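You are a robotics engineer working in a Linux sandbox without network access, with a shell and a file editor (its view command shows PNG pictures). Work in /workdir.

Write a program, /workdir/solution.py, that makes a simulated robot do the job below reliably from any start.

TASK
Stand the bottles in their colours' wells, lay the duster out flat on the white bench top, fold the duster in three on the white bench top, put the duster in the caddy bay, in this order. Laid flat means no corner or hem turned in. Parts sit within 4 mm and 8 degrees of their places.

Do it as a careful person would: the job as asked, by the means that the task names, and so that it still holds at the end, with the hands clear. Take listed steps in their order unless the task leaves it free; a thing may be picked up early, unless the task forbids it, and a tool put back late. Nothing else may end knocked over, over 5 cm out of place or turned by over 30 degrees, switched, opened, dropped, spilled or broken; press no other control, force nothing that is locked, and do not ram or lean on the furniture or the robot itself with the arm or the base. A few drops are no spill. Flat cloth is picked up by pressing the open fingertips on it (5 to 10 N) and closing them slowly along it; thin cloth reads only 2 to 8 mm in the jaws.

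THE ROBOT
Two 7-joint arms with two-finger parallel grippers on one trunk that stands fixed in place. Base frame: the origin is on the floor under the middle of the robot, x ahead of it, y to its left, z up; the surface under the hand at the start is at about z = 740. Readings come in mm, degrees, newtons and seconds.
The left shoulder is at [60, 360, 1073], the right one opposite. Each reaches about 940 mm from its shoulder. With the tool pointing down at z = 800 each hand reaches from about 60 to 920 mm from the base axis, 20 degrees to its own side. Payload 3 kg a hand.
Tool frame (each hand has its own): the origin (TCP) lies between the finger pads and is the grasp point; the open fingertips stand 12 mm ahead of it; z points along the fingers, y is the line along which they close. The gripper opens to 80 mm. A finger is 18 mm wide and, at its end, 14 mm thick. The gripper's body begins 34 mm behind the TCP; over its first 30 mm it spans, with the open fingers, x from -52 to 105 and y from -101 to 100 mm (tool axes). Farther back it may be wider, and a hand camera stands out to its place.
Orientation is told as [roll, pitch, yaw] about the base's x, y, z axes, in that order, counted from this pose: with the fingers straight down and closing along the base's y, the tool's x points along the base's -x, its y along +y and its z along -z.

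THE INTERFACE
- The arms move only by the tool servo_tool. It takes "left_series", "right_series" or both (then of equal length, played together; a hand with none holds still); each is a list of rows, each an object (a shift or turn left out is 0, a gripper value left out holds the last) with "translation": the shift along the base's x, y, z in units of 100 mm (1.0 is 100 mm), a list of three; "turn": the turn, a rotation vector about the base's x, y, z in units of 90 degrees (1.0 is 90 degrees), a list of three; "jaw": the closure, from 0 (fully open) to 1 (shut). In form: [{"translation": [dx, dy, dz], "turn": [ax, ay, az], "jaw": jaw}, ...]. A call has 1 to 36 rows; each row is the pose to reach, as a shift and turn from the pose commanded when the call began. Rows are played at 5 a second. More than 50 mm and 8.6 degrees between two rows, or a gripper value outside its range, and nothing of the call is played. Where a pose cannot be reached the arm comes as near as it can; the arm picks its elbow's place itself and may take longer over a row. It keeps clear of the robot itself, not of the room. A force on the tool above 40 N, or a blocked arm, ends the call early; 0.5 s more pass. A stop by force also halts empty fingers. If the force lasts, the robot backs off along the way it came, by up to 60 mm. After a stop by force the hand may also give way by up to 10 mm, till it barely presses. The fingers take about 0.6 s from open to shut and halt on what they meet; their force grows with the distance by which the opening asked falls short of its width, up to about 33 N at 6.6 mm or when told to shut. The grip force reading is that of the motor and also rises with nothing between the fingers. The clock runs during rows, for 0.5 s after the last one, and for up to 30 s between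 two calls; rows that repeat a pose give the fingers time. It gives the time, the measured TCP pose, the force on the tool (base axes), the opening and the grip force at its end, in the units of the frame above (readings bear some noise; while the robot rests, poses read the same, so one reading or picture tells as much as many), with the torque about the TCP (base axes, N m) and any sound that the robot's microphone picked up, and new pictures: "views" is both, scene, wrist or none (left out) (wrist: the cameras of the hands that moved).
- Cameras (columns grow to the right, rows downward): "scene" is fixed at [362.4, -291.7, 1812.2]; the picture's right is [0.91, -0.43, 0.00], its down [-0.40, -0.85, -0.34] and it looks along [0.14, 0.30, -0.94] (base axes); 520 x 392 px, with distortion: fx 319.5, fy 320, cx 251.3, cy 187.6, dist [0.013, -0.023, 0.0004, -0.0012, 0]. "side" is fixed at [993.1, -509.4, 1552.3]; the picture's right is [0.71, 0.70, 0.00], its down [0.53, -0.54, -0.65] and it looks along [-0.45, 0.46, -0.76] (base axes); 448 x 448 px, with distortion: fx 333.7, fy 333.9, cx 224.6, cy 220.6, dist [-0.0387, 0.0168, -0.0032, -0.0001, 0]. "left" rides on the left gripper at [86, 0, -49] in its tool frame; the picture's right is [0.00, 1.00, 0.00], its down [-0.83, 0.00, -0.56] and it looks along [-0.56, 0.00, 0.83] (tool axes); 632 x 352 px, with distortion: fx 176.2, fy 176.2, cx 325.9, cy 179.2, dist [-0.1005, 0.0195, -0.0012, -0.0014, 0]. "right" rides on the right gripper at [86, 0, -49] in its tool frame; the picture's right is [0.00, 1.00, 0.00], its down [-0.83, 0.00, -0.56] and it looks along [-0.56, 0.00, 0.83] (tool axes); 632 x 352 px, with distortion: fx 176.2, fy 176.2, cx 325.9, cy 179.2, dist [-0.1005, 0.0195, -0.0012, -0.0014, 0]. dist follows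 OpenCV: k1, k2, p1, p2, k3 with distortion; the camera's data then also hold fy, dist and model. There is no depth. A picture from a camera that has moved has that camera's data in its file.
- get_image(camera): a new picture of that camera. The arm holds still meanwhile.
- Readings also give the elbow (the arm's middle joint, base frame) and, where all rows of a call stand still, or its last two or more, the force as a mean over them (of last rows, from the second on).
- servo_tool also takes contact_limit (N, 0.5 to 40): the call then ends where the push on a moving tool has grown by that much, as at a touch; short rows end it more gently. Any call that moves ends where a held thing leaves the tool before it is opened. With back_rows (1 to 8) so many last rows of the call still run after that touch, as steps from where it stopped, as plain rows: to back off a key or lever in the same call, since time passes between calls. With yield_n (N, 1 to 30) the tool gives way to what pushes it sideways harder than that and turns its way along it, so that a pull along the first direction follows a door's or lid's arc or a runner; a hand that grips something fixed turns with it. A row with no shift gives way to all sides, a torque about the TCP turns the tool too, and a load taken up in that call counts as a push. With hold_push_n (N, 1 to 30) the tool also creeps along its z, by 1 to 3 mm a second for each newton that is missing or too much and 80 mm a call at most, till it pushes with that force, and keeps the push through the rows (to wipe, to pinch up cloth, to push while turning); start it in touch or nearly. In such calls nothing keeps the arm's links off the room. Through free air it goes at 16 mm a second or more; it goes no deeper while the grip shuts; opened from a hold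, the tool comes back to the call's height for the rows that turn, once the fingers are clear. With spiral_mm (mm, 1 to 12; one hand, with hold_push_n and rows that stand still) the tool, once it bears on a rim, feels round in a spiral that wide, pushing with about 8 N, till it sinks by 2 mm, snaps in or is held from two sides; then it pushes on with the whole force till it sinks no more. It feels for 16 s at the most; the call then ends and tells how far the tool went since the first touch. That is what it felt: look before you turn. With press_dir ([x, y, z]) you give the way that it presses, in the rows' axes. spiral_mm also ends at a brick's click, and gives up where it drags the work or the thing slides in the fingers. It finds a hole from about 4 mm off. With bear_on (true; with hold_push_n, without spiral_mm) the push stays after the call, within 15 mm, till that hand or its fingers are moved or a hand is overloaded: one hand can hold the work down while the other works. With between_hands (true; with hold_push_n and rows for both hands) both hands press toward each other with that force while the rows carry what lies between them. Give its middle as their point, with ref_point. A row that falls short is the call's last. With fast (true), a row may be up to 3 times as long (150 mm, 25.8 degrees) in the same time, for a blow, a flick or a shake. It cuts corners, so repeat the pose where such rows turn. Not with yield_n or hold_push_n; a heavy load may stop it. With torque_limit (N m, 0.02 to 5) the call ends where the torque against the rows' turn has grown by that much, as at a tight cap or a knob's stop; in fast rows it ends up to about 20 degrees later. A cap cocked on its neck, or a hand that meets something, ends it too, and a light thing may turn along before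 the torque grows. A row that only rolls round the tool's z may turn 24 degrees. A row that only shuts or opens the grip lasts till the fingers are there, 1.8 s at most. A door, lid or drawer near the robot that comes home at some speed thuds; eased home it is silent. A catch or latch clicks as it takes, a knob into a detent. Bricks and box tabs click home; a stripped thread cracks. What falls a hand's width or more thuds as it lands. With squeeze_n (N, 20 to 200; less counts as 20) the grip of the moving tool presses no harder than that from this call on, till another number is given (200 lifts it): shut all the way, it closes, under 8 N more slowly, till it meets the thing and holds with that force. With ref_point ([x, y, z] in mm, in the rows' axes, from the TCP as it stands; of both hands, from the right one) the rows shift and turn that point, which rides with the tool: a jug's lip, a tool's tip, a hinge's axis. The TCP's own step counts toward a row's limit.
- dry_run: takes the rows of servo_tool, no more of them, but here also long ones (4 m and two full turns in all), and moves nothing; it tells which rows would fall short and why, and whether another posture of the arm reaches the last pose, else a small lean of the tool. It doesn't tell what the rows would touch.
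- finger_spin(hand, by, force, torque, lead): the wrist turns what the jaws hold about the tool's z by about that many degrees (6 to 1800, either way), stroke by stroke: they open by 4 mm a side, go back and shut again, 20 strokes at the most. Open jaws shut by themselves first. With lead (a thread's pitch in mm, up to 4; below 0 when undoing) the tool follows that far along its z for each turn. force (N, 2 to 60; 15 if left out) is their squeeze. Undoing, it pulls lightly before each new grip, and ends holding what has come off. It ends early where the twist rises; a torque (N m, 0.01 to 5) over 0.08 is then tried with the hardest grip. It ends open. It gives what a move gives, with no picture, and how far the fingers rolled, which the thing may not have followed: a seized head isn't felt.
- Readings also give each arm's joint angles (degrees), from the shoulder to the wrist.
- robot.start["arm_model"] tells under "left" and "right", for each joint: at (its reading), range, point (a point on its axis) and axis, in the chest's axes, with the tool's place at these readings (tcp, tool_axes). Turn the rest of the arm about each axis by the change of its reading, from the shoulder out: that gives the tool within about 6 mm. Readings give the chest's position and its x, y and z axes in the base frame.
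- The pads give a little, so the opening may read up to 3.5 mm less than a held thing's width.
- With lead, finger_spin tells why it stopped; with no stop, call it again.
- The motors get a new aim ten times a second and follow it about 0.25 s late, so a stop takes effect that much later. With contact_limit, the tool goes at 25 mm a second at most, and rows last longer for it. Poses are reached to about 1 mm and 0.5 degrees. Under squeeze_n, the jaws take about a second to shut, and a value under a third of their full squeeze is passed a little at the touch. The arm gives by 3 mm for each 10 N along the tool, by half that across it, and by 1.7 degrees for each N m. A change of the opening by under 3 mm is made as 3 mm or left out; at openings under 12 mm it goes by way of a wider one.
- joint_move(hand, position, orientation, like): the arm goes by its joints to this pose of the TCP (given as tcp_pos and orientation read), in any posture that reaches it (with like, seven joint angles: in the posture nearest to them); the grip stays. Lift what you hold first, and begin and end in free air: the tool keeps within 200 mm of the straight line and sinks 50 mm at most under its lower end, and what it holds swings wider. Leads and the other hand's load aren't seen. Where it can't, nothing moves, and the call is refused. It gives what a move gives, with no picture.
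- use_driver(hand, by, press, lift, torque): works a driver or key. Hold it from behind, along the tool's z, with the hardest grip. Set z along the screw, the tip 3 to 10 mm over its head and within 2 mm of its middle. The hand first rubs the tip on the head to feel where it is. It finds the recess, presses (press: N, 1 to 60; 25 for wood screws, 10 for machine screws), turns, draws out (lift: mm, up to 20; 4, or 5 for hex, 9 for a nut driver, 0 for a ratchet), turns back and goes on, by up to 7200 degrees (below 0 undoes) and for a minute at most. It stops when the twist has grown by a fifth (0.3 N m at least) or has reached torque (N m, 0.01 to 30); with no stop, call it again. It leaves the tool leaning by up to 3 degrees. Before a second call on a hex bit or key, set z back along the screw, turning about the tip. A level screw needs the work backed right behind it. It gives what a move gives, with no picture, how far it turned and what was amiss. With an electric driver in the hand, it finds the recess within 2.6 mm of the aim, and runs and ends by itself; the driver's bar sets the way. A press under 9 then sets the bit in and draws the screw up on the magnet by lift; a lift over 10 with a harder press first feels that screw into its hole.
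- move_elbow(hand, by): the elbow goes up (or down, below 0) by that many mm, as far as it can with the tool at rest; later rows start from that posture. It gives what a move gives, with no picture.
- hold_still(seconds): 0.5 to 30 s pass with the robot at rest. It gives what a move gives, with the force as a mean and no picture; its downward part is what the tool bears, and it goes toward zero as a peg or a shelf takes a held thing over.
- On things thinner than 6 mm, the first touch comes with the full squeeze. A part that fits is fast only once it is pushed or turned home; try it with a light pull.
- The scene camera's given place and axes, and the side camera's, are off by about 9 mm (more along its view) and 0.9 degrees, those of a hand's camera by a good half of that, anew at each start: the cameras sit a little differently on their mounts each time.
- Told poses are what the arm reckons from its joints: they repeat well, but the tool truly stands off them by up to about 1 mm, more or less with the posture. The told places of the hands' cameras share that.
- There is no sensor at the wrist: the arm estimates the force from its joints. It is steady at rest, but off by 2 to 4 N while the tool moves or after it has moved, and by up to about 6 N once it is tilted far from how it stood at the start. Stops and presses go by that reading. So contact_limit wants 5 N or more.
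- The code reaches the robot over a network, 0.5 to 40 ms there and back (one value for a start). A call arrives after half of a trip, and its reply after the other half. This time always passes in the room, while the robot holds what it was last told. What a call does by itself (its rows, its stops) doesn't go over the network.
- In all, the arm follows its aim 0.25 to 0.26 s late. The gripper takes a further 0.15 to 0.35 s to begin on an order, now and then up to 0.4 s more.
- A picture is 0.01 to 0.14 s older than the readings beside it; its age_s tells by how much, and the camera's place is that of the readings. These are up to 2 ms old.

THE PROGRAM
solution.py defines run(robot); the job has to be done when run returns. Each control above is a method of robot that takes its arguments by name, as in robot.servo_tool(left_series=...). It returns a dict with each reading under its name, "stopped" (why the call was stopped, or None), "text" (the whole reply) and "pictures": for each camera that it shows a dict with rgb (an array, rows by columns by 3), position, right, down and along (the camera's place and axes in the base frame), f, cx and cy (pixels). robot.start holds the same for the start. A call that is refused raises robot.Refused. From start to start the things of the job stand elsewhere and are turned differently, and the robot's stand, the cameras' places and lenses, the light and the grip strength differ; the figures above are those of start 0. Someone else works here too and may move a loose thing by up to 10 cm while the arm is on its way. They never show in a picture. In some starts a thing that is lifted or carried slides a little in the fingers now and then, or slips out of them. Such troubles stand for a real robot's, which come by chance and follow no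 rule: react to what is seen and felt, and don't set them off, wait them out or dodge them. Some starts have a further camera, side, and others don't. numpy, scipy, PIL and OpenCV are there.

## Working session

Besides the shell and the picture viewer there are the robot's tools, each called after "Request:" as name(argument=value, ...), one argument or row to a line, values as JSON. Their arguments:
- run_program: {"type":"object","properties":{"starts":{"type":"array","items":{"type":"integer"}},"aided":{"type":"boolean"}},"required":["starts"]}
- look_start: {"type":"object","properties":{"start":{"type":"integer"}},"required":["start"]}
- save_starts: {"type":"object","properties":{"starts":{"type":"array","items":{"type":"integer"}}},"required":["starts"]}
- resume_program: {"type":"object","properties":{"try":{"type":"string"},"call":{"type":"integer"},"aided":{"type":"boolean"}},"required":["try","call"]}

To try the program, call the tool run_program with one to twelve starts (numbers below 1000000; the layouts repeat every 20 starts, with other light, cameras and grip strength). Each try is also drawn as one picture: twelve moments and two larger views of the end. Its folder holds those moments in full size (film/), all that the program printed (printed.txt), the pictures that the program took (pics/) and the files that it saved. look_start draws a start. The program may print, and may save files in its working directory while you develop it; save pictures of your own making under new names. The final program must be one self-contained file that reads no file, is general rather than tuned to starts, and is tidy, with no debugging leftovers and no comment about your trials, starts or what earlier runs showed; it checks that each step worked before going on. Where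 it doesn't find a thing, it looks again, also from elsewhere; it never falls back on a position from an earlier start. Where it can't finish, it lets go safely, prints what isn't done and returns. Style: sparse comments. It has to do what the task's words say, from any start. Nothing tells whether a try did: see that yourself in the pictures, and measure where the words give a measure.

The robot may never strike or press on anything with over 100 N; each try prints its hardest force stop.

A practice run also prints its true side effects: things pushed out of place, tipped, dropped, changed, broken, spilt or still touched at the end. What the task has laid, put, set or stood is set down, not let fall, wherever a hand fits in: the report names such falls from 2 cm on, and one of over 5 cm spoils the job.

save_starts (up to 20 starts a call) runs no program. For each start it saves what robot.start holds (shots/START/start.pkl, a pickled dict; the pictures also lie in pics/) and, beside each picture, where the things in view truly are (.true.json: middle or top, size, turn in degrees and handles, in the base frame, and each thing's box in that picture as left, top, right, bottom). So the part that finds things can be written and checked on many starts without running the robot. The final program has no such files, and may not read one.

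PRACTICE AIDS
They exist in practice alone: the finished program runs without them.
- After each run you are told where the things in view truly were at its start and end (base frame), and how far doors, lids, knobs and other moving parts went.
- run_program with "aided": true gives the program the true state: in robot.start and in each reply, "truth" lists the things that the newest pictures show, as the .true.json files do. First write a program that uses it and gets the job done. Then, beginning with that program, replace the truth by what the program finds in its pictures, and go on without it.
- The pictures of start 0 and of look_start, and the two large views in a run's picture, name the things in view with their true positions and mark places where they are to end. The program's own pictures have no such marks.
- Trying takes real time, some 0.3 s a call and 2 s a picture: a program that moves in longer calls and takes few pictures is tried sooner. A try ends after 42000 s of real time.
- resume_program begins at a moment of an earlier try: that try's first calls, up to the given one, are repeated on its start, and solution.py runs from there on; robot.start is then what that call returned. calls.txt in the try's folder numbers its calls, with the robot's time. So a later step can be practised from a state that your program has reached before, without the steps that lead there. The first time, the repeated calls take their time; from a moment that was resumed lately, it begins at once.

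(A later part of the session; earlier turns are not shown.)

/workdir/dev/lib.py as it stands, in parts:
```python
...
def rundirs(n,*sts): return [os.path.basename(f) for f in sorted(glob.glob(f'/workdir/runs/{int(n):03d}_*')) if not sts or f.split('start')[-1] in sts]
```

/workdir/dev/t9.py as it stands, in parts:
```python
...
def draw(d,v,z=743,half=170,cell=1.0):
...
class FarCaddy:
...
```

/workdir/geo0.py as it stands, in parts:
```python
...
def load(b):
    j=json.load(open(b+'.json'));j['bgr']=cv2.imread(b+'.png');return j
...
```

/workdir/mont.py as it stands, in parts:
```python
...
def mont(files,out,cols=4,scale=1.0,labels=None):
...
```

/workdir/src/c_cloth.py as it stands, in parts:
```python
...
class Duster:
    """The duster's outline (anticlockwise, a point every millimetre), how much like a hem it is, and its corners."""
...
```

Request:
run_program(
  starts=[42,43,44,45,48,51,52,53,54,57,58,59],
  aided=true,
)

```text
start 42: the program ran to its end; ended at 1218 s after 479 calls; force stops 0; side effects: none; picture: runs/035_start42/film.png
truly, at the start (base frame, mm): glass cleaner bottle middle [462.0, 288.0, 818.0], turned -7.0 degrees; bath cleaner bottle middle [542.0, 171.0, 818.0], turned -104.0 degrees; wood polish bottle middle [417.0, 384.0, 818.0], turned 104.0 degrees; air freshener bottle middle [557.0, 301.0, 818.0], turned -166.0 degrees; duster middle [400.0, 155.0, 755.0], its own corners [[434.0, 161.0, 742.0], [492.0, 69.0, 742.0], [352.0, 41.0, 750.0], [299.0, 214.0, 749.0]], 48% lying open; white bench top top [595.0, -50.0, 740.0], turned -90.0 degrees; caddy bay top [425.0, -313.0, 744.0], turned -90.0 degrees; caddy leaflet middle [729.0, 11.0, 873.0], turned -87.0 degrees; caddy middle [425.0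, -350.0, 767.0], turned -90.0 degrees
truly, at the end (base frame, mm): glass cleaner bottle middle [541.0, -423.0, 822.0], turned -7.0 degrees; bath cleaner bottle middle [464.0, -423.0, 822.0], turned -104.0 degrees; wood polish bottle middle [387.0, -423.0, 822.0], turned 103.0 degrees; air freshener bottle middle [310.0, -424.0, 822.0], turned -167.0 degrees; duster middle [419.0, -320.0, 755.0], its own corners [[293.0, -275.0, 748.0], [528.0, -262.0, 748.0], [548.0, -312.0, 746.0], [322.0, -301.0, 757.0]], 35% lying open; white bench top top [595.0, -50.0, 740.0], turned -90.0 degrees; caddy bay top [425.0, -313.0, 744.0], turned -90.0 degrees; caddy middle [425.0, -350.0, 767.0], turned -90.0 degrees; caddy leaflet middle [729.0, 11.0, 873.0], turned -87.0 degrees
seated 86 [412.  48.]; L89 207x204 o=0.49/0.48 c3 k276 b1 z50; FLIP DRAG L106 265x243 o=0.79/0.79 c4 k130 b0 z45; FLIP <75> L119 277x223 o=0.89/0.89 c4 k256 b0 z28; SAME <-1> L133 275x245 o=0.99/0.98 c4 k0 b0 z16; SMOOTH L150 271x250 o=1.00/1.0 c4 k0 b0 z10; FOLD <-1> L164 276x162 o=0.66/0.66 c4 k258 b0 z20; flap 76 FOLD <-2> #171 t=396.4 l2 [500.7 174.8 764.2][-89.   0.   0.] F[-1.  1.  1.] w=3.9 q3=31 r2 [494.2 -54.2 764.7][88.  0.  0.] F[-1.  0. -1.] w=0.0 q3=30 SLIP
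!! Retry  in carry:1225 call 171
L176 277x161 o=0.65/0.64 c4 k260 b0 z19; FOLD <-1> L188 286x65 o=0.27/0.27 c4 k528 b0 z35; !! Retry  in advance:1133 call 188
L189 286x65 o=0.27/0.27 c4 k526 b0 z35; SAME <-3> L202 279x212 o=0.84/0.82 c4 k252 b1 z24; SAME <2> L216 270x246 o=0.99/0.98 c4 k0 b0 z14; SMOOTH L236 270x250 o=0.99/0.99 c4 k0 b0 z12; FOLD <-2> L250 282x152 o=0.62/0.61 c4 k269 b0 z35; flap 43 !! Retry  in advance:1133 call 250
L251 283x152 o=0.62/0.61 c4 k269 b0 z35; SAME <1> L264 271x241 o=0.96/0.97 c4 k0 b0 z11; SMOOTH L283 273x247 o=1.00/0.98 c4 k0 b0 z9; FOLD <-1> L297 285x159 o=0.62/0.62 c4 k268 b0 z31; flap 38 !! Retry  in advance:1133 call 297
L298 285x158 o=0.62/0.62 c4 k268 b0 z31; SAME <-4> L311 282x215 o=0.82/0.8 c4 k478 b0 z25; FLIP <91> L326 270x246 o=0.98/0.96 c4 k0 b0 z17; SMOOTH L345 273x249 o=1.01/1.0 c4 k0 b0 z14; FOLD <4> L358 270x156 o=0.56/0.54 c5 k153 b0 z24; !! Retry  in advance:1133 call 358
L359 273x154 o=0.56/0.54 c5 k155 b0 z24; SAME <3> L374 268x249 o=1.00/0.99 c4 k0 b0 z13; SMOOTH L392 274x249 o=1.00/1.0 c4 k0 b0 z10; SAME <-5> L407 266x250 o=0.98/0.98 c4 k0 b0 z14; SMOOTH L426 270x251 o=1.00/1.0 c4 k0 b0 z11; FOLD <-4> L440 268x167 o=0.61/0.6 c5 k247 b0 z26; flap 90 FOLD <-8> L451 280x93 o=0.35/0.34 c4 k238 b2 z28; flap 82 STOW L455 280x92 o=0.35/0.34 c4 k216 b2 z28; BAY [ 11. -10.] [  4. -14.] 257x107 a174 0.34; BAY [ 0. -4.] [-6. -7.] 258x112 a1 0.35; !! Retry  in centre:1457 call 476
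L479 274x120 o=0.39/0.35 c5 k292 b0 z38; !! Retry  in advance:1133 call 479
failed the duster did not stay folded
real 3822

start 43: the program ran to its end; ended at 542 s after 221 calls; force stops 0; side effects: none; picture: runs/035_start43/film.png
truly, at the start (base frame, mm): glass cleaner bottle middle [555.0, 366.0, 818.0], turned 119.0 degrees; bath cleaner bottle middle [463.0, 292.0, 818.0], turned 82.0 degrees; wood polish bottle middle [276.0, 349.0, 818.0], turned 154.0 degrees; air freshener bottle middle [640.0, 155.0, 818.0], turned -7.0 degrees; duster middle [385.0, 106.0, 755.0], its own corners [[400.0, 152.0, 742.0], [493.0, 65.0, 742.0], [396.0, -5.0, 759.0], [280.0, 101.0, 750.0]], 41% lying open; white bench top top [595.0, -100.0, 740.0], turned -90.0 degrees; caddy bay top [425.0, -363.0, 744.0], turned -90.0 degrees; caddy leaflet middle [768.0, -122.0, 873.0], turned -101.0 degrees
truly, at the end (base frame, mm): glass cleaner bottle middle [541.0, -473.0, 822.0], turned 117.0 degrees; bath cleaner bottle middle [464.0, -473.0, 822.0], turned 81.0 degrees; wood polish bottle middle [386.0, -474.0, 822.0], turned 153.0 degrees; air freshener bottle middle [308.0, -474.0, 822.0], turned -9.0 degrees; duster middle [424.0, -363.0, 752.0], its own corners [[561.0, -341.0, 762.0], [557.0, -391.0, 756.0], [290.0, -388.0, 751.0], [301.0, -328.0, 774.0]], 34% lying open; white bench top top [595.0, -100.0, 740.0], turned -90.0 degrees; caddy bay top [425.0, -363.0, 744.0], turned -90.0 degrees; caddy middle [425.0, -400.0, 767.0], turned -90.0 degrees
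seated 100 [448.   8.]; L102 200x185 o=0.43/0.41 c3 k239 b1 z47; FLIP DRAG L116 260x208 o=0.62/0.61 c3 k215 b1 z46; FLIP <-85> L131 272x227 o=0.89/0.87 c4 k259 b0 z29; SAME <-0> L144 272x246 o=0.99/0.98 c4 k0 b0 z15; SMOOTH L162 274x248 o=1.00/1.0 c4 k0 b0 z11; FOLD <2> L176 278x163 o=0.66/0.65 c4 k267 b0 z21; flap 75 FOLD <3> L188 285x88 o=0.36/0.36 c4 k531 b0 z28; flap 61 STOW L192 285x88 o=0.36/0.36 c4 k532 b0 z28; BAY [-2.  0.] [-4.  0.] 273x91 a5 0.34; BAY [-3. -0.] [-5. -0.] 273x92 a5 0.34; BAY [ 1. -1.] [-1.  0.] 274x91 a2 0.34; real 1805

start 44: the program ran to its end; ended at 832 s after 351 calls; force stops 0; side effects: none; picture: runs/035_start44/film.png
truly, at the start (base frame, mm): glass cleaner bottle middle [560.0, 253.0, 818.0], turned 144.0 degrees; bath cleaner bottle middle [679.0, 150.0, 818.0], turned -29.0 degrees; wood polish bottle middle [772.0, 218.0, 818.0], turned 73.0 degrees; air freshener bottle middle [655.0, 430.0, 818.0], turned 36.0 degrees; duster middle [534.0, 66.0, 754.0], its own corners [[572.0, 70.0, 742.0], [622.0, -21.0, 742.0], [483.0, -46.0, 744.0], [437.0, 151.0, 742.0]], 49% lying open; white bench top top [745.0, -100.0, 740.0], turned -90.0 degrees; caddy bay top [575.0, -363.0, 744.0], turned -90.0 degrees; caddy middle [575.0, -400.0, 767.0], turned -90.0 degrees
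truly, at the end (base frame, mm): glass cleaner bottle middle [690.0, -473.0, 822.0], turned 144.0 degrees; bath cleaner bottle middle [613.0, -473.0, 822.0], turned -27.0 degrees; wood polish bottle middle [536.0, -473.0, 822.0], turned 72.0 degrees; air freshener bottle middle [458.0, -474.0, 822.0], turned 35.0 degrees; duster middle [572.0, -363.0, 755.0], its own corners [[693.0, -331.0, 750.0], [462.0, -329.0, 774.0], [449.0, -395.0, 752.0], [669.0, -368.0, 768.0]], 31% lying open; white bench top top [745.0, -100.0, 740.0], turned -90.0 degrees; caddy bay top [575.0, -363.0, 744.0], turned -90.0 degrees; caddy middle [575.0, -400.0, 767.0], turned -90.0 degrees
seated 110 [544.   4.]; L112 216x208 o=0.50/0.49 c3 k138 b1 z47; FLIP FLIP <11> L128 253x219 o=0.79/0.79 c4 k258 b0 z25; SAME SAME SAME <6> L145 261x253 o=0.93/0.91 c4 k128 b0 z26; FLIP <-7> !! Retry  in take:1203 call 147
L151 262x252 o=0.93/0.91 c4 k127 b0 z26; FLIP <-7> !! Retry  in take:1203 call 153
L157 262x252 o=0.93/0.91 c4 k125 b0 z26; FLIP <-7> !! Retry  in take:1203 call 159
L163 262x252 o=0.93/0.91 c4 k124 b0 z26; FLIP <-8> !! Retry  in take:1203 call 165
L169 262x252 o=0.93/0.91 c4 k125 b0 z26; FLIP <-7> !! Retry  in take:1203 call 171
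L176 262x252 o=0.93/0.91 c4 k126 b0 z26; FLIP <-7> !! Retry  in take:1203 call 178
L182 262x252 o=0.93/0.91 c4 k126 b0 z26; FLIP <-7> !! Retry  in take:1203 call 184
L188 262x252 o=0.93/0.91 c4 k128 b0 z26; FLIP <-7> !! Retry  in take:1203 call 190
L194 263x252 o=0.93/0.91 c4 k127 b0 z26; FLIP <-7> !! Retry  in take:1203 call 196
L200 263x252 o=0.93/0.91 c4 k124 b0 z26; FLIP <-7> !! Retry  in take:1203 call 202
L206 262x252 o=0.93/0.91 c4 k126 b0 z26; FLIP <-7> !! Retry  in take:1203 call 208
L212 262x252 o=0.93/0.91 c4 k124 b0 z26; FLIP <-7> !! Retry  in take:1203 call 214
L218 263x252 o=0.93/0.91 c4 k127 b0 z26; FLIP <-7> !! Retry  in take:1203 call 220
L225 262x252 o=0.93/0.91 c4 k127 b0 z26; FLIP <-7> !! Retry  in take:1203 call 227
L231 262x252 o=0.93/0.91 c4 k126 b0 z26; FLIP <-7> !! Retry  in take:1203 call 233
L237 262x252 o=0.93/0.91 c4 k128 b0 z26; FLIP <-8> !! Retry  in take:1203 call 239
L243 262x252 o=0.93/0.91 c4 k127 b0 z26; FLIP <-7> !! Retry  in take:1203 call 245
L249 262x252 o=0.93/0.91 c4 k129 b0 z26; FLIP <-7> !! Retry  in take:1203 call 251
L255 263x252 o=0.93/0.91 c4 k123 b0 z26; FLIP <-7> !! Retry  in take:1203 call 257
L261 262x252 o=0.93/0.91 c4 k127 b0 z26; FLIP <-8> L274 254x242 o=0.90/0.89 c4 k237 b0 z27; SAME <-1> L287 269x252 o=1.00/1.0 c4 k3 b1 z15; SMOOTH L302 271x251 o=1.00/0.99 c4 k0 b0 z13; FOLD <3> L315 265x177 o=0.65/0.64 c5 k245 b0 z22; flap 80 FOLD <5> L326 271x87 o=0.33/0.32 c4 k253 b1 z30; flap 73 STOW L330 272x87 o=0.33/0.32 c4 k240 b1 z30; BAY [-7.  9.] [-9.  8.] 250x88 a3 0.31; BAY [-0. -1.] [-2. -1.] 250x87 a0 0.31; real 2178

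start 45: the program ran to its end; ended at 1344 s after 531 calls; force stops 0; side effects: none; picture: runs/035_start45/film.png
truly, at the start (base frame, mm): glass cleaner bottle middle [846.0, 174.0, 818.0], turned 12.0 degrees; bath cleaner bottle middle [736.0, 193.0, 818.0], turned -5.0 degrees; wood polish bottle middle [820.0, 306.0, 818.0], turned 50.0 degrees; air freshener bottle middle [554.0, 375.0, 818.0], turned 136.0 degrees; duster middle [498.0, 157.0, 755.0], its own corners [[524.0, 152.0, 742.0], [591.0, 76.0, 742.0], [441.0, 40.0, 742.0], [390.0, 212.0, 748.0]], 46% lying open; white bench top top [745.0, -50.0, 740.0], turned -90.0 degrees; caddy bay top [575.0, -313.0, 744.0], turned -90.0 degrees; caddy middle [575.0, -350.0, 767.0], turned -90.0 degrees
truly, at the end (base frame, mm): glass cleaner bottle middle [691.0, -424.0, 822.0], turned 9.0 degrees; bath cleaner bottle middle [614.0, -424.0, 822.0], turned -9.0 degrees; wood polish bottle middle [538.0, -424.0, 822.0], turned 45.0 degrees; air freshener bottle middle [459.0, -424.0, 822.0], turned 135.0 degrees; duster middle [580.0, 54.0, 744.0], its own corners [[497.0, 202.0, 742.0], [727.0, 159.0, 750.0], [677.0, -87.0, 743.0], [441.0, -56.0, 757.0]], 92% lying open; white bench top top [745.0, -50.0, 740.0], turned -90.0 degrees; caddy bay top [575.0, -313.0, 744.0], turned -90.0 degrees; caddy middle [575.0, -350.0, 767.0], turned -90.0 degrees; caddy leaflet middle [982.0, -138.0, 873.0], turned -84.0 degrees
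/1.0 c4 k0 b0 z11; FOLD <0> L190 279x163 o=0.66/0.65 c4 k261 b0 z20; flap 80 FOLD <-1> L201 292x68 o=0.28/0.28 c4 k519 b1 z40; flap 14 !! Retry  in advance:1133 call 201
L203 292x68 o=0.28/0.28 c4 k518 b2 z40; SAME <-4> L218 288x76 o=0.29/0.29 c4 k482 b1 z43; FLIP <-1> L234 283x119 o=0.46/0.42 c4 k261 b0 z35; FLIP <-2> !! Retry  in carry:1225 call 240
L244 284x128 o=0.49/0.47 c4 k266 b0 z32; FLIP DRAG !! Retry  in carry:1225 call 251
L255 282x129 o=0.51/0.48 c4 k263 b1 z27; FLIP DRAG DRAG L267 280x131 o=0.54/0.52 c4 k254 b0 z27; FLIP <34> !! Retry  in carry:1225 call 274
L279 281x131 o=0.53/0.52 c4 k229 b0 z27; HANG !! Retry  in carry:1225 call 285
L289 281x132 o=0.54/0.52 c4 k257 b0 z27; HANG !! Retry  in carry:1225 call 295
L299 282x133 o=0.54/0.53 c4 k258 b0 z27; HANG !! Retry  in carry:1225 call 306
L310 283x134 o=0.55/0.53 c4 k258 b0 z25; HANG !! Retry  in carry:1225 call 316
L320 283x136 o=0.56/0.55 c4 k255 b0 z21; HANG !! Retry  in carry:1225 call 326
L330 281x140 o=0.57/0.55 c4 k259 b0 z21; HANG !! Retry  in carry:1225 call 336
L340 282x142 o=0.57/0.55 c4 k264 b0 z22; HANG !! Retry  in carry:1225 call 346
L350 280x142 o=0.57/0.56 c4 k260 b0 z22; HANG !! Retry  in carry:1225 call 356
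L360 281x142 o=0.57/0.56 c4 k259 b0 z22; HANG !! Retry  in carry:1225 call 366
L370 281x142 o=0.58/0.56 c4 k260 b0 z22; HANG !! Retry  in carry:1225 call 376
L380 282x143 o=0.58/0.56 c4 k264 b0 z22; HANG !! Retry  in carry:1225 call 386
L390 282x143 o=0.58/0.56 c4 k264 b0 z22; HANG !! Retry  in carry:1225 call 396
L400 282x143 o=0.58/0.56 c4 k263 b0 z22; HANG !! Retry  in carry:1225 call 406
L410 282x143 o=0.58/0.56 c4 k265 b0 z22; HANG !! Retry  in carry:1225 call 416
L420 282x144 o=0.58/0.56 c4 k266 b0 z22; HANG !! Retry  in carry:1225 call 426
L430 283x145 o=0.58/0.56 c4 k264 b0 z22; HANG !! Retry  in carry:1225 call 436
L440 283x145 o=0.58/0.56 c4 k265 b0 z22; HANG !! Retry  in carry:1225 call 446
L450 283x145 o=0.58/0.56 c4 k263 b0 z23; HANG !! Retry  in carry:1225 call 456
L460 283x145 o=0.58/0.56 c4 k263 b0 z23; HANG !! Retry  in carry:1225 call 466
L470 283x146 o=0.58/0.56 c4 k267 b0 z23; HANG !! Retry  in carry:1225 call 476
L480 283x145 o=0.58/0.56 c4 k267 b0 z23; HANG !! Retry  in carry:1225 call 486
L490 284x145 o=0.58/0.56 c4 k262 b0 z23; HANG L502 224x122 o=0.32/0.3 c4 k133 b0 z48; SAME <-2> L516 270x231 o=0.86/0.84 c4 k0 b1 z21; SMOOTH !! Failed the duster could not be laid flat in lay_flat:1393 call 531
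failed the duster could not be laid flat
real 3567

start 48: the program ran to its end; ended at 605 s after 261 calls; force stops 0; side effects: none; picture: runs/035_start48/film.png
truly, at the start (base frame, mm): glass cleaner bottle middle [546.0, 294.0, 818.0], turned -12.0 degrees; bath cleaner bottle middle [801.0, 349.0, 818.0], turned -156.0 degrees; wood polish bottle middle [567.0, 383.0, 818.0], turned 20.0 degrees; air freshener bottle middle [677.0, 252.0, 818.0], turned 51.0 degrees; duster middle [573.0, 108.0, 755.0], its own corners [[589.0, 142.0, 742.0], [671.0, 48.0, 742.0], [567.0, -18.0, 742.0], [459.0, 121.0, 748.0]], 44% lying open; white bench top top [795.0, -100.0, 740.0], turned -90.0 degrees; caddy bay top [625.0, -363.0, 744.0], turned -90.0 degrees; caddy middle [625.0, -400.0, 767.0], turned -90.0 degrees
truly, at the end (base frame, mm): glass cleaner bottle middle [741.0, -474.0, 822.0], turned -9.0 degrees; bath cleaner bottle middle [664.0, -473.0, 822.0], turned -153.0 degrees; wood polish bottle middle [588.0, -473.0, 822.0], turned 25.0 degrees; air freshener bottle middle [509.0, -474.0, 822.0], turned 45.0 degrees; duster middle [618.0, -366.0, 755.0], its own corners [[495.0, -368.0, 764.0], [499.0, -316.0, 755.0], [749.0, -321.0, 747.0], [716.0, -353.0, 765.0]], 33% lying open; white bench top top [795.0, -100.0, 740.0], turned -90.0 degrees; caddy bay top [625.0, -363.0, 744.0], turned -90.0 degrees; caddy middle [625.0, -400.0, 767.0], turned -90.0 degrees
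#41 t=92.5 l13 [670.4   0.4 885.2][-0. -0.  0.] F[1. 0. 0.] w=0.0 q3=-0 SLIP
!! Retry  in shift:913 call 41
seated 136 [588.   4.]; L138 198x197 o=0.45/0.44 c3 k263 b0 z48; FLIP DRAG L152 251x213 o=0.64/0.62 c4 k242 b0 z45; FLIP <86> L166 268x210 o=0.79/0.78 c4 k218 b1 z28; SAME <1> L181 274x239 o=0.94/0.93 c4 k144 b1 z25; SMOOTH L201 271x248 o=1.01/1.0 c4 k0 b0 z10; FOLD <0> L215 278x159 o=0.64/0.64 c4 k264 b0 z23; flap 81 FOLD <-2> L227 283x85 o=0.35/0.33 c4 k266 b0 z34; flap 74 STOW L231 284x85 o=0.34/0.33 c4 k264 b0 z34; BAY [-6. 10.] [-12.   4.] 263x89 a2 0.33; BAY [-2.  3.] [-7. -2.] 265x90 a179 0.33; BAY [-0.  2.] [-7. -4.] 265x89 a179 0.33; real 1891

start 51: the program ran to its end; ended at 928 s after 383 calls; force stops 0; side effects: none; picture: runs/035_start51/film.png
truly, at the start (base frame, mm): glass cleaner bottle middle [327.0, 363.0, 818.0], turned -76.0 degrees; bath cleaner bottle middle [502.0, 230.0, 818.0], turned 71.0 degrees; wood polish bottle middle [530.0, 332.0, 818.0], turned -161.0 degrees; air freshener bottle middle [447.0, 352.0, 818.0], turned -42.0 degrees; duster middle [334.0, 175.0, 754.0], its own corners [[361.0, 176.0, 742.0], [434.0, 99.0, 742.0], [267.0, 57.0, 742.0], [236.0, 226.0, 749.0]], 48% lying open; white bench top top [595.0, 0.0, 740.0], turned -90.0 degrees; caddy bay top [425.0, -263.0, 744.0], turned -90.0 degrees; caddy leaflet middle [757.0, -30.0, 873.0], turned -102.0 degrees; caddy middle [425.0, -300.0, 767.0], turned -90.0 degrees
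truly, at the end (base frame, mm): glass cleaner bottle middle [540.0, -373.0, 822.0], turned -81.0 degrees; bath cleaner bottle middle [464.0, -374.0, 822.0], turned 71.0 degrees; wood polish bottle middle [387.0, -374.0, 822.0], turned -160.0 degrees; air freshener bottle middle [309.0, -374.0, 822.0], turned -44.0 degrees; duster middle [424.0, -271.0, 753.0], its own corners [[553.0, -217.0, 752.0], [548.0, -261.0, 760.0], [299.0, -274.0, 770.0], [291.0, -225.0, 751.0]], 37% lying open; white bench top top [595.0, 0.0, 740.0], turned -90.0 degrees; caddy bay top [425.0, -262.0, 744.0], turned -90.0 degrees; caddy middle [425.0, -300.0, 767.0], turned -90.0 degrees
seated 100 [440.  96.]; L102 218x202 o=0.50/0.48 c3 k230 b0 z47; FLIP DRAG L119 267x242 o=0.72/0.7 c3 k106 b0 z36; FLIP <-88> L133 272x252 o=1.01/0.99 c4 k0 b0 z19; SMOOTH L149 279x250 o=0.99/0.99 c4 k0 b0 z14; FOLD <3> !! Retry  in press:1212 call 154
L158 278x250 o=0.98/0.99 c4 k0 b0 z14; FOLD <3> !! Retry  in press:1212 call 161
L165 279x250 o=0.99/0.99 c4 k0 b0 z14; FOLD <3> !! Retry  in press:1212 call 168
L172 279x250 o=0.99/0.99 c4 k0 b0 z14; FOLD <3> !! Retry  in press:1212 call 175
L179 279x249 o=0.98/0.99 c4 k0 b0 z14; !! Retry  in advance:1133 call 179
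L181 278x251 o=0.99/0.99 c4 k0 b0 z14; SMOOTH L198 276x250 o=1.01/1.0 c4 k0 b0 z14; FOLD <2> !! Retry  in press:1212 call 203
L207 275x251 o=1.01/1.0 c4 k0 b0 z14; FOLD <2> !! Retry  in press:1212 call 210
L214 275x251 o=1.01/1.0 c4 k0 b0 z14; FOLD <2> !! Retry  in press:1212 call 217
L221 276x251 o=1.01/1.0 c4 k0 b0 z14; FOLD <2> !! Retry  in press:1212 call 224
L228 276x250 o=1.01/1.0 c4 k0 b0 z14; !! Retry  in advance:1133 call 228
L229 275x251 o=1.01/1.0 c4 k0 b0 z14; SMOOTH L245 273x253 o=1.02/1.0 c4 k0 b0 z14; FOLD <2> !! Retry  in press:1212 call 250
L254 275x252 o=1.02/1.0 c4 k0 b0 z14; FOLD <2> !! Retry  in press:1212 call 257
L262 275x251 o=1.02/1.0 c4 k0 b0 z14; FOLD <2> !! Retry  in press:1212 call 265
L269 274x251 o=1.01/1.0 c4 k0 b0 z14; FOLD <2> !! Retry  in press:1212 call 272
L276 275x252 o=1.02/1.0 c4 k0 b0 z14; !! Retry  in advance:1133 call 276
L277 273x252 o=1.02/1.0 c4 k0 b0 z14; SMOOTH L293 275x252 o=1.02/1.0 c4 k0 b0 z14; SAME SAME <1> L310 275x245 o=0.99/0.99 c4 k0 b0 z13; SMOOTH L326 274x250 o=1.01/1.0 c4 k0 b0 z10; FOLD <-0> L339 279x162 o=0.66/0.64 c4 k266 b0 z17; flap 80 FOLD <1> L351 288x91 o=0.37/0.36 c4 k85 b0 z31; flap 83 STOW L355 287x91 o=0.37/0.36 c4 k146 b0 z31; BAY [-9.  1.] [-9. -6.] 269x96 a179 0.36; BAY [-3. -0.] [-3. -7.] 270x96 a0 0.36; BAY [-0. -0.] [-0. -8.] 271x95 a0 0.37; real 2552

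start 52: the program ran to its end; ended at 677 s after 264 calls; force stops 0; side effects: none; picture: runs/035_start52/film.png
truly, at the start (base frame, mm): glass cleaner bottle middle [539.0, 233.0, 818.0], turned 73.0 degrees; bath cleaner bottle middle [606.0, 44.0, 818.0], turned 46.0 degrees; wood polish bottle middle [375.0, 305.0, 818.0], turned 122.0 degrees; air freshener bottle middle [736.0, 241.0, 818.0], turned -145.0 degrees; duster middle [506.0, -7.0, 756.0], its own corners [[508.0, 12.0, 742.0], [612.0, -66.0, 745.0], [427.0, -116.0, 742.0], [422.0, 40.0, 751.0]], 44% lying open; white bench top top [695.0, -150.0, 740.0], turned -90.0 degrees; caddy bay top [525.0, -413.0, 744.0], turned -90.0 degrees; caddy middle [525.0, -450.0, 767.0], turned -90.0 degrees
truly, at the end (base frame, mm): glass cleaner bottle middle [641.0, -523.0, 822.0], turned 74.0 degrees; bath cleaner bottle middle [564.0, -523.0, 822.0], turned 45.0 degrees; wood polish bottle middle [487.0, -523.0, 822.0], turned 119.0 degrees; air freshener bottle middle [408.0, -524.0, 822.0], turned -146.0 degrees; duster middle [523.0, -414.0, 752.0], its own corners [[663.0, -437.0, 755.0], [654.0, -384.0, 763.0], [402.0, -385.0, 781.0], [408.0, -431.0, 762.0]], 33% lying open; white bench top top [695.0, -150.0, 740.0], turned -90.0 degrees; caddy bay top [525.0, -413.0, 744.0], turned -90.0 degrees; caddy middle [525.0, -450.0, 767.0], turned -90.0 degrees
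seated 74 [496.   0.]; L76 209x183 o=0.45/0.44 c3 k198 b1 z52; FLIP <-76> L91 274x222 o=0.88/0.87 c4 k261 b0 z28; SAME <0> L104 273x245 o=0.99/0.99 c4 k0 b0 z17; SMOOTH L122 272x249 o=1.01/1.0 c4 k0 b0 z11; FOLD <0> !! Retry  in fold:1415 call 131
L136 270x243 o=0.97/0.98 c4 k0 b0 z11; FOLD <2> L147 279x156 o=0.62/0.61 c4 k266 b0 z38; flap 19 !! Retry  in advance:1133 call 147
L148 279x156 o=0.62/0.61 c4 k267 b0 z38; SAME <2> L162 277x228 o=0.89/0.89 c4 k313 b1 z26; FLIP FLIP FLIP <5> L179 272x214 o=0.85/0.85 c4 k252 b0 z24; SAME <5> L192 270x243 o=0.98/0.97 c4 k0 b0 z23; SMOOTH L208 274x248 o=0.98/0.97 c4 k0 b0 z12; FOLD <-1> L221 279x162 o=0.66/0.66 c4 k263 b0 z25; flap 73 FOLD <-5> L232 285x87 o=0.36/0.36 c4 k529 b0 z28; flap 59 STOW L236 286x87 o=0.36/0.36 c4 k529 b0 z28; BAY [ -4. -22.] [ -5. -22.] 273x92 a175 0.34; BAY [-0. -5.] [-2. -5.] 273x89 a3 0.34; BAY [ 0. -1.] [-2. -2.] 273x88 a1 0.33; real 2153

start 53: the program ran to its end; ended at 1008 s after 412 calls; force stops 0; side effects: none; picture: runs/035_start53/film.png
truly, at the start (base frame, mm): glass cleaner bottle middle [394.0, 397.0, 818.0], turned 15.0 degrees; bath cleaner bottle middle [486.0, 406.0, 818.0], turned 85.0 degrees; wood polish bottle middle [738.0, 207.0, 818.0], turned -18.0 degrees; air freshener bottle middle [596.0, 270.0, 818.0], turned -74.0 degrees; duster middle [362.0, 47.0, 755.0], its own corners [[392.0, 46.0, 743.0], [452.0, -39.0, 744.0], [336.0, -47.0, 742.0], [262.0, 98.0, 751.0]], 44% lying open; white bench top top [595.0, -100.0, 740.0], turned -90.0 degrees; caddy bay top [425.0, -363.0, 744.0], turned -90.0 degrees; caddy leaflet middle [738.0, -209.0, 873.0], turned -82.0 degrees; caddy middle [425.0, -400.0, 767.0], turned -90.0 degrees
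truly, at the end (base frame, mm): glass cleaner bottle middle [541.0, -473.0, 822.0], turned 14.0 degrees; bath cleaner bottle middle [464.0, -473.0, 822.0], turned 84.0 degrees; wood polish bottle middle [387.0, -473.0, 822.0], turned -18.0 degrees; air freshener bottle middle [308.0, -474.0, 822.0], turned -73.0 degrees; duster middle [420.0, -379.0, 754.0], its own corners [[548.0, -402.0, 754.0], [318.0, -353.0, 760.0], [302.0, -306.0, 750.0], [516.0, -339.0, 747.0]], 37% lying open; white bench top top [595.0, -100.0, 740.0], turned -90.0 degrees; caddy bay top [425.0, -363.0, 744.0], turned -90.0 degrees; caddy middle [425.0, -400.0, 767.0], turned -90.0 degrees
seated 111 [404.   8.]; L113 218x181 o=0.47/0.44 c3 k214 b0 z49; FLIP DRAG L124 247x207 o=0.59/0.56 c3 k198 b1 z47; FLIP FLIP <6> L139 248x234 o=0.83/0.81 c4 k103 b0 z26; SAME <7> L153 268x249 o=0.98/0.96 c4 k0 b0 z26; SMOOTH L171 267x261 o=0.94/0.93 c4 k0 b0 z17; SMOOTH L187 272x254 o=1.01/1.0 c4 k0 b0 z17; FOLD <-5> L200 260x164 o=0.61/0.6 c4 k245 b0 z29; !! Retry  in advance:1133 call 200
L202 260x164 o=0.61/0.6 c4 k243 b0 z29; SAME <-7> #208 t=481.6 l2 [505.5  96.8 763.6][-99.   0.   0.] F[ 2.  1. -1.] w=0.6 q3=10 r2 [ 478.6 -119.9  765.6][84.  0.  0.] F[ 1. -1. -0.] w=4.3 q3=34 SLIP
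!! Retry  in carry:1225 call 208
L213 260x160 o=0.60/0.59 c4 k217 b0 z27; FLIP <-7> L227 257x241 o=0.91/0.89 c4 k211 b0 z29; SAME <0> L240 265x251 o=0.99/0.99 c4 k0 b0 z12; SMOOTH L258 271x252 o=1.01/1.0 c4 k0 b0 z8; FOLD <2> #266 t=633.5 l2 [286.2 113.8 764.5][-89.  -0.   0.] F[ 1.  2. -1.] w=0.0 q3=0 r2 [ 291.6 -103.   764.6][91. -0.  0.] F[ 1. -1. -1.] w=3.4 q3=10 SLIP
!! Retry  in carry:1225 call 266
L271 266x252 o=0.98/0.97 c4 k0 b0 z12; FOLD <6> L282 262x167 o=0.63/0.62 c4 k244 b0 z26; flap 90 FOLD <6> !! Retry  in fold:1415 call 288
L293 259x165 o=0.59/0.58 c4 k242 b0 z25; !! Retry  in advance:1133 call 293
L294 259x166 o=0.59/0.58 c4 k242 b0 z25; FLIP <8> L307 253x234 o=0.86/0.85 c4 k235 b1 z24; SAME <-3> L321 266x253 o=0.99/0.97 c4 k0 b0 z16; SMOOTH L338 269x253 o=1.01/0.98 c4 k0 b0 z12; FOLD <0> L351 261x174 o=0.65/0.63 c4 k236 b0 z21; flap 87 FOLD <0> !! Retry  in fold:1415 call 357
L362 261x169 o=0.62/0.61 c4 k246 b0 z20; FOLD <-3> L373 272x99 o=0.38/0.36 c4 k168 b1 z29; flap 89 STOW L377 272x99 o=0.38/0.36 c4 k223 b1 z29; BAY [-11. -14.] [-14. -23.] 259x106 a175 0.37; BAY [-3. -8.] [ -7. -18.] 257x109 a173 0.37; BAY [-2. -7.] [ -7. -17.] 257x109 a173 0.37; BAY [-1. -6.] [ -6. -17.] 257x109 a173 0.37; real 3047

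start 54: the program ran to its end; ended at 1105 s after 441 calls; force stops 0; side effects: none; picture: runs/035_start54/film.png
truly, at the start (base frame, mm): glass cleaner bottle middle [567.0, 467.0, 818.0], turned 15.0 degrees; bath cleaner bottle middle [678.0, 294.0, 818.0], turned 91.0 degrees; wood polish bottle middle [825.0, 348.0, 818.0], turned 26.0 degrees; air freshener bottle middle [443.0, 402.0, 818.0], turned 13.0 degrees; duster middle [450.0, 167.0, 757.0], its own corners [[473.0, 179.0, 743.0], [548.0, 95.0, 742.0], [421.0, 68.0, 745.0], [361.0, 220.0, 748.0]], 41% lying open; white bench top top [695.0, 0.0, 740.0], turned -90.0 degrees; caddy bay top [525.0, -263.0, 744.0], turned -90.0 degrees; caddy middle [525.0, -300.0, 767.0], turned -90.0 degrees; caddy leaflet middle [899.0, 48.0, 873.0], turned -104.0 degrees
truly, at the end (base frame, mm): glass cleaner bottle middle [640.0, -374.0, 822.0], turned 10.0 degrees; bath cleaner bottle middle [564.0, -374.0, 822.0], turned 91.0 degrees; wood polish bottle middle [486.0, -374.0, 822.0], turned 27.0 degrees; air freshener bottle middle [408.0, -375.0, 822.0], turned 9.0 degrees; duster middle [521.0, -263.0, 752.0], its own corners [[647.0, -298.0, 757.0], [662.0, -250.0, 764.0], [404.0, -220.0, 777.0], [396.0, -263.0, 770.0]], 35% lying open; white bench top top [695.0, 0.0, 740.0], turned -90.0 degrees; caddy bay top [525.0, -263.0, 744.0], turned -90.0 degrees; caddy middle [525.0, -300.0, 767.0], turned -90.0 degrees
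seated 109 [496. 100.]; L111 210x176 o=0.43/0.41 c3 k236 b0 z54; FLIP DRAG L124 247x227 o=0.59/0.58 c3 k94 b0 z51; FLIP <-2> L137 253x229 o=0.82/0.81 c4 k232 b0 z19; SAME <6> L150 268x250 o=0.99/0.99 c4 k0 b0 z13; SMOOTH L169 270x251 o=1.00/1.0 c4 k0 b0 z11; FOLD <-3> L183 267x172 o=0.62/0.61 c4 k247 b0 z31; flap 40 !! Retry  in advance:1133 call 183
L184 267x172 o=0.62/0.61 c4 k247 b0 z31; SAME <-6> L197 255x240 o=0.89/0.87 c4 k220 b0 z13; FLIP <-1> L210 253x251 o=0.90/0.88 c4 k232 b0 z25; SAME <-1> L223 267x250 o=1.00/1.0 c4 k30 b0 z14; SMOOTH L242 268x252 o=1.01/1.0 c4 k0 b0 z9; FOLD <1> L255 268x172 o=0.64/0.62 c5 k243 b0 z29; flap 25 !! Retry  in advance:1133 call 255
L256 269x172 o=0.64/0.62 c5 k244 b0 z29; SAME <3> L270 254x247 o=0.91/0.89 c4 k215 b0 z16; FLIP <3> L283 253x252 o=0.91/0.89 c4 k233 b0 z23; SAME <-0> L296 265x251 o=0.99/0.98 c4 k0 b0 z17; SMOOTH L315 273x251 o=1.00/0.99 c4 k0 b0 z12; FOLD <-4> L329 262x168 o=0.62/0.62 c4 k241 b0 z26; flap 21 !! Retry  in advance:1133 call 329
L330 262x169 o=0.62/0.62 c4 k242 b0 z26; SAME <-5> L344 252x250 o=0.91/0.9 c4 k218 b0 z29; FLIP <89> L360 268x251 o=1.00/0.97 c4 k0 b0 z17; SMOOTH L377 269x251 o=1.00/0.97 c4 k0 b0 z16; FOLD <-1> L390 276x169 o=0.67/0.67 c4 k238 b0 z24; flap 69 FOLD <0> L401 290x88 o=0.37/0.35 c4 k509 b1 z33; flap 67 STOW L405 289x88 o=0.37/0.35 c4 k512 b1 z33; BAY [-4. -6.] [-8. -5.] 277x91 a1 0.35; BAY [-4. -5.] [-8. -4.] 279x92 a1 0.36; BAY [-2. -3.] [-6. -3.] 280x92 a1 0.36; BAY [ 0. -0.] [-3.  0.] 280x92 a0 0.35; real 3339

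start 57: the program ran to its end; ended at 785 s after 334 calls; force stops 0; side effects: none; picture: runs/035_start57/film.png
truly, at the start (base frame, mm): glass cleaner bottle middle [484.0, 456.0, 818.0], turned -68.0 degrees; bath cleaner bottle middle [737.0, 263.0, 818.0], turned 115.0 degrees; wood polish bottle middle [624.0, 288.0, 818.0], turned 175.0 degrees; air freshener bottle middle [715.0, 360.0, 818.0], turned -178.0 degrees; duster middle [522.0, 130.0, 756.0], its own corners [[556.0, 141.0, 742.0], [620.0, 51.0, 742.0], [473.0, 20.0, 763.0], [423.0, 191.0, 742.0]], 45% lying open; white bench top top [695.0, -50.0, 740.0], turned -90.0 degrees; caddy bay top [525.0, -313.0, 744.0], turned -90.0 degrees; address label middle [485.0, 925.0, 815.0], turned -90.0 degrees; label feeder middle [511.0, 925.0, 777.0], turned -90.0 degrees
truly, at the end (base frame, mm): glass cleaner bottle middle [642.0, -423.0, 822.0], turned -65.0 degrees; bath cleaner bottle middle [565.0, -423.0, 822.0], turned 116.0 degrees; wood polish bottle middle [487.0, -424.0, 822.0], turned 173.0 degrees; air freshener bottle middle [410.0, -424.0, 822.0], turned -176.0 degrees; duster middle [521.0, -317.0, 753.0], its own corners [[644.0, -322.0, 758.0], [655.0, -279.0, 748.0], [407.0, -274.0, 781.0], [392.0, -323.0, 753.0]], 34% lying open; white bench top top [695.0, -50.0, 740.0], turned -90.0 degrees; caddy bay top [525.0, -312.0, 744.0], turned -90.0 degrees; caddy middle [525.0, -350.0, 767.0], turned -90.0 degrees
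seated 120 [496.  52.]; L122 213x197 o=0.47/0.45 c3 k244 b1 z49; FLIP DRAG L137 246x220 o=0.61/0.6 c3 k119 b1 z41; FLIP FLIP <-10> L151 251x233 o=0.84/0.82 c4 k228 b0 z24; SAME <5> L164 265x250 o=0.99/0.98 c4 k0 b0 z14; SMOOTH L183 277x250 o=0.99/0.99 c4 k0 b0 z10; FOLD <-6> #192 t=413.5 l2 [390.5 160.1 764.5][-95.   0.   0.] F[ 2.  1. -1.] w=3.4 q3=144 r2 [367.3 -52.3 764.8][82.  0.  0.] F[ 2. -0. -1.] w=0.0 q3=33 SLIP
!! Retry  in carry:1225 call 192
L197 266x254 o=0.98/0.97 c4 k0 b0 z15; FOLD <-9> L209 261x152 o=0.57/0.56 c4 k218 b0 z31; !! Retry  in advance:1133 call 209
L210 261x152 o=0.57/0.56 c4 k218 b0 z31; SAME <-7> L223 263x254 o=0.97/0.96 c4 k129 b0 z18; SMOOTH !! Retry  in press:1212 call 233
L239 267x253 o=0.98/0.96 c4 k124 b0 z19; FLIP <91> L254 273x251 o=1.02/0.99 c4 k0 b0 z19; SMOOTH L270 274x251 o=1.02/1.0 c4 k0 b0 z13; FOLD <-2> L283 281x164 o=0.66/0.65 c4 k268 b0 z19; flap 75 FOLD <0> L294 288x87 o=0.35/0.32 c4 k378 b0 z31; flap 67 STOW L298 289x87 o=0.35/0.32 c4 k375 b0 z31; BAY [-10. -10.] [-14. -13.] 270x89 a177 0.34; BAY [-4. -7.] [ -9. -10.] 264x89 a175 0.34; BAY [-3. -6.] [-8. -9.] 263x89 a175 0.34; BAY [-1. -0.] [-5. -4.] 265x89 a180 0.34; real 2358

start 58: the program ran to its end; ended at 593 s after 241 calls; force stops 0; side effects: none; picture: runs/035_start58/film.png
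truly, at the start (base frame, mm): glass cleaner bottle middle [457.0, 200.0, 818.0], turned -142.0 degrees; bath cleaner bottle middle [670.0, 401.0, 818.0], turned -149.0 degrees; wood polish bottle middle [527.0, 292.0, 818.0], turned 136.0 degrees; air freshener bottle middle [653.0, 237.0, 818.0], turned 63.0 degrees; duster middle [353.0, 86.0, 753.0], its own corners [[397.0, 83.0, 743.0], [440.0, -5.0, 742.0], [279.0, -34.0, 742.0], [263.0, 164.0, 742.0]], 52% lying open; white bench top top [595.0, -100.0, 740.0], turned -90.0 degrees; caddy bay top [425.0, -363.0, 744.0], turned -90.0 degrees; caddy leaflet middle [747.0, -106.0, 873.0], turned -104.0 degrees; caddy middle [425.0, -400.0, 767.0], turned -90.0 degrees
truly, at the end (base frame, mm): glass cleaner bottle middle [540.0, -474.0, 822.0], turned -141.0 degrees; bath cleaner bottle middle [463.0, -473.0, 822.0], turned -153.0 degrees; wood polish bottle middle [385.0, -473.0, 822.0], turned 135.0 degrees; air freshener bottle middle [309.0, -473.0, 822.0], turned 66.0 degrees; duster middle [425.0, -369.0, 754.0], its own corners [[303.0, -374.0, 764.0], [300.0, -317.0, 755.0], [554.0, -319.0, 746.0], [521.0, -373.0, 755.0]], 35% lying open; white bench top top [595.0, -100.0, 740.0], turned -90.0 degrees; caddy bay top [425.0, -363.0, 744.0], turned -90.0 degrees; caddy middle [425.0, -400.0, 767.0], turned -90.0 degrees
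#67 t=144.6 r27 [ 307.6 -474.   912.7][ 0. -0.  0.] F[-0. -2.  0.] w=0.0 q3=72 SLIP
!! Retry  in insert:991 call 67
seated 104 [428.   8.]; L106 221x210 o=0.53/0.52 c4 k245 b0 z47; FLIP DRAG L122 267x235 o=0.75/0.74 c4 k124 b0 z38; FLIP <86> L136 278x219 o=0.84/0.83 c4 k263 b0 z26; SAME <4> L149 270x245 o=0.95/0.93 c4 k90 b0 z25; SMOOTH L166 271x249 o=0.99/0.99 c4 k0 b1 z20; SMOOTH L184 271x250 o=0.99/0.99 c4 k0 b0 z14; FOLD <4> L197 275x161 o=0.65/0.65 c4 k250 b0 z18; flap 76 FOLD <4> L208 284x90 o=0.37/0.36 c4 k266 b0 z29; flap 83 STOW L212 284x90 o=0.37/0.36 c4 k267 b0 z29; BAY [-11.  21.] [-9. 11.] 254x97 a4 0.34; BAY [0. 4.] [-1. -4.] 258x98 a178 0.35; BAY [ 1. -0.] [-0. -7.] 257x99 a180 0.35; real 1972

start 59: the program ran to its end; ended at 979 s after 405 calls; force stops 0; side effects: none; picture: runs/035_start59/film.png
truly, at the start (base frame, mm): glass cleaner bottle middle [584.0, 275.0, 818.0], turned -162.0 degrees; bath cleaner bottle middle [512.0, 158.0, 818.0], turned -90.0 degrees; wood polish bottle middle [609.0, 151.0, 818.0], turned -92.0 degrees; air freshener bottle middle [386.0, 244.0, 818.0], turned -123.0 degrees; duster middle [388.0, 73.0, 756.0], its own corners [[420.0, 82.0, 742.0], [492.0, 2.0, 742.0], [363.0, -29.0, 750.0], [285.0, 121.0, 745.0]], 45% lying open; white bench top top [645.0, -100.0, 740.0], turned -90.0 degrees; caddy bay top [475.0, -363.0, 744.0], turned -90.0 degrees; caddy leaflet middle [794.0, -153.0, 873.0], turned -78.0 degrees; caddy middle [475.0, -400.0, 767.0], turned -90.0 degrees
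truly, at the end (base frame, mm): glass cleaner bottle middle [591.0, -475.0, 822.0], turned -161.0 degrees; bath cleaner bottle middle [514.0, -474.0, 822.0], turned -90.0 degrees; wood polish bottle middle [437.0, -475.0, 822.0], turned -31.0 degrees; air freshener bottle middle [359.0, -474.0, 822.0], turned -117.0 degrees; duster middle [473.0, -367.0, 756.0], its own corners [[600.0, -363.0, 758.0], [597.0, -332.0, 746.0], [346.0, -330.0, 764.0], [356.0, -380.0, 763.0]], 32% lying open; white bench top top [645.0, -100.0, 740.0], turned -90.0 degrees; caddy bay top [475.0, -363.0, 744.0], turned -90.0 degrees; caddy middle [475.0, -401.0, 767.0], turned -90.0 degrees
#15 t=39.3 r20 [384.4 223.4 940.4][-0. -0.  0.] F[-2.  1.  0.] w=0.0 q3=21 SLIP
!! Retry  in shift:913 call 15
#53 t=122.8 r16 [ 438.9 -218.9  885.2][0. 0. 0.] F[-0.  0. -1.] w=0.0 q3=2 SLIP
!! Retry  in shift:913 call 53
!! Retry  in shift:913 call 73
seated 111 [448.  48.]; L113 222x182 o=0.47/0.45 c3 k224 b0 z50; FLIP DRAG L128 255x231 o=0.66/0.65 c4 k157 b0 z43; FLIP <-78> L143 270x226 o=0.89/0.87 c4 k260 b0 z29; SAME <0> L156 272x246 o=0.98/0.99 c4 k0 b0 z16; SMOOTH L174 273x249 o=1.00/1.0 c4 k0 b0 z10; FOLD <4> #183 t=418.5 l2 [350.9 156.  766.3][-88.   0.   0.] F[-1.  0.  1.] w=0.0 q3=10 r2 [363.4 -77.9 763.4][95. -0.  0.] F[-1. -0. -2.] w=3.4 q3=30 SLIP
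!! Retry  in carry:1225 call 183
L188 270x246 o=0.97/0.97 c4 k0 b0 z13; FOLD <5> L199 279x155 o=0.59/0.59 c4 k260 b1 z28; flap 22 !! Retry  in advance:1133 call 199
L200 282x153 o=0.60/0.59 c4 k262 b0 z28; SAME <-0> L215 282x196 o=0.76/0.74 c4 k494 b1 z26; FLIP FLIP FLIP <2> !! Retry  in carry:1225 call 225
L230 274x197 o=0.77/0.77 c4 k293 b1 z23; FLIP <-90> !! Retry  in press:1212 call 235
L239 275x197 o=0.77/0.77 c4 k262 b1 z23; FLIP <-90> !! Retry  in press:1212 call 244
L248 275x196 o=0.77/0.77 c4 k263 b1 z23; FLIP <-90> !! Retry  in press:1212 call 253
L257 274x197 o=0.77/0.77 c4 k261 b1 z23; FLIP FLIP FLIP <-0> L274 271x222 o=0.85/0.84 c4 k256 b0 z20; SAME <-6> L287 269x243 o=0.97/0.97 c4 k0 b0 z13; SMOOTH L305 271x248 o=0.96/0.97 c4 k0 b0 z12; SMOOTH L322 271x249 o=1.00/0.99 c4 k0 b0 z9; SAME SAME SAME <3> L337 269x245 o=0.98/0.98 c4 k0 b0 z13; SMOOTH L355 271x248 o=1.00/1.0 c4 k0 b0 z9; FOLD <-1> L369 277x161 o=0.65/0.64 c4 k265 b0 z26; flap 74 FOLD <-2> L380 289x85 o=0.34/0.33 c4 k261 b0 z32; flap 75 STOW L384 289x85 o=0.34/0.33 c4 k271 b0 z32; BAY [-12. -12.] [-14. -14.] 266x84 a172 0.3; BAY [-1. -0.] [-1. -3.] 262x84 a0 0.32; real 2916
```

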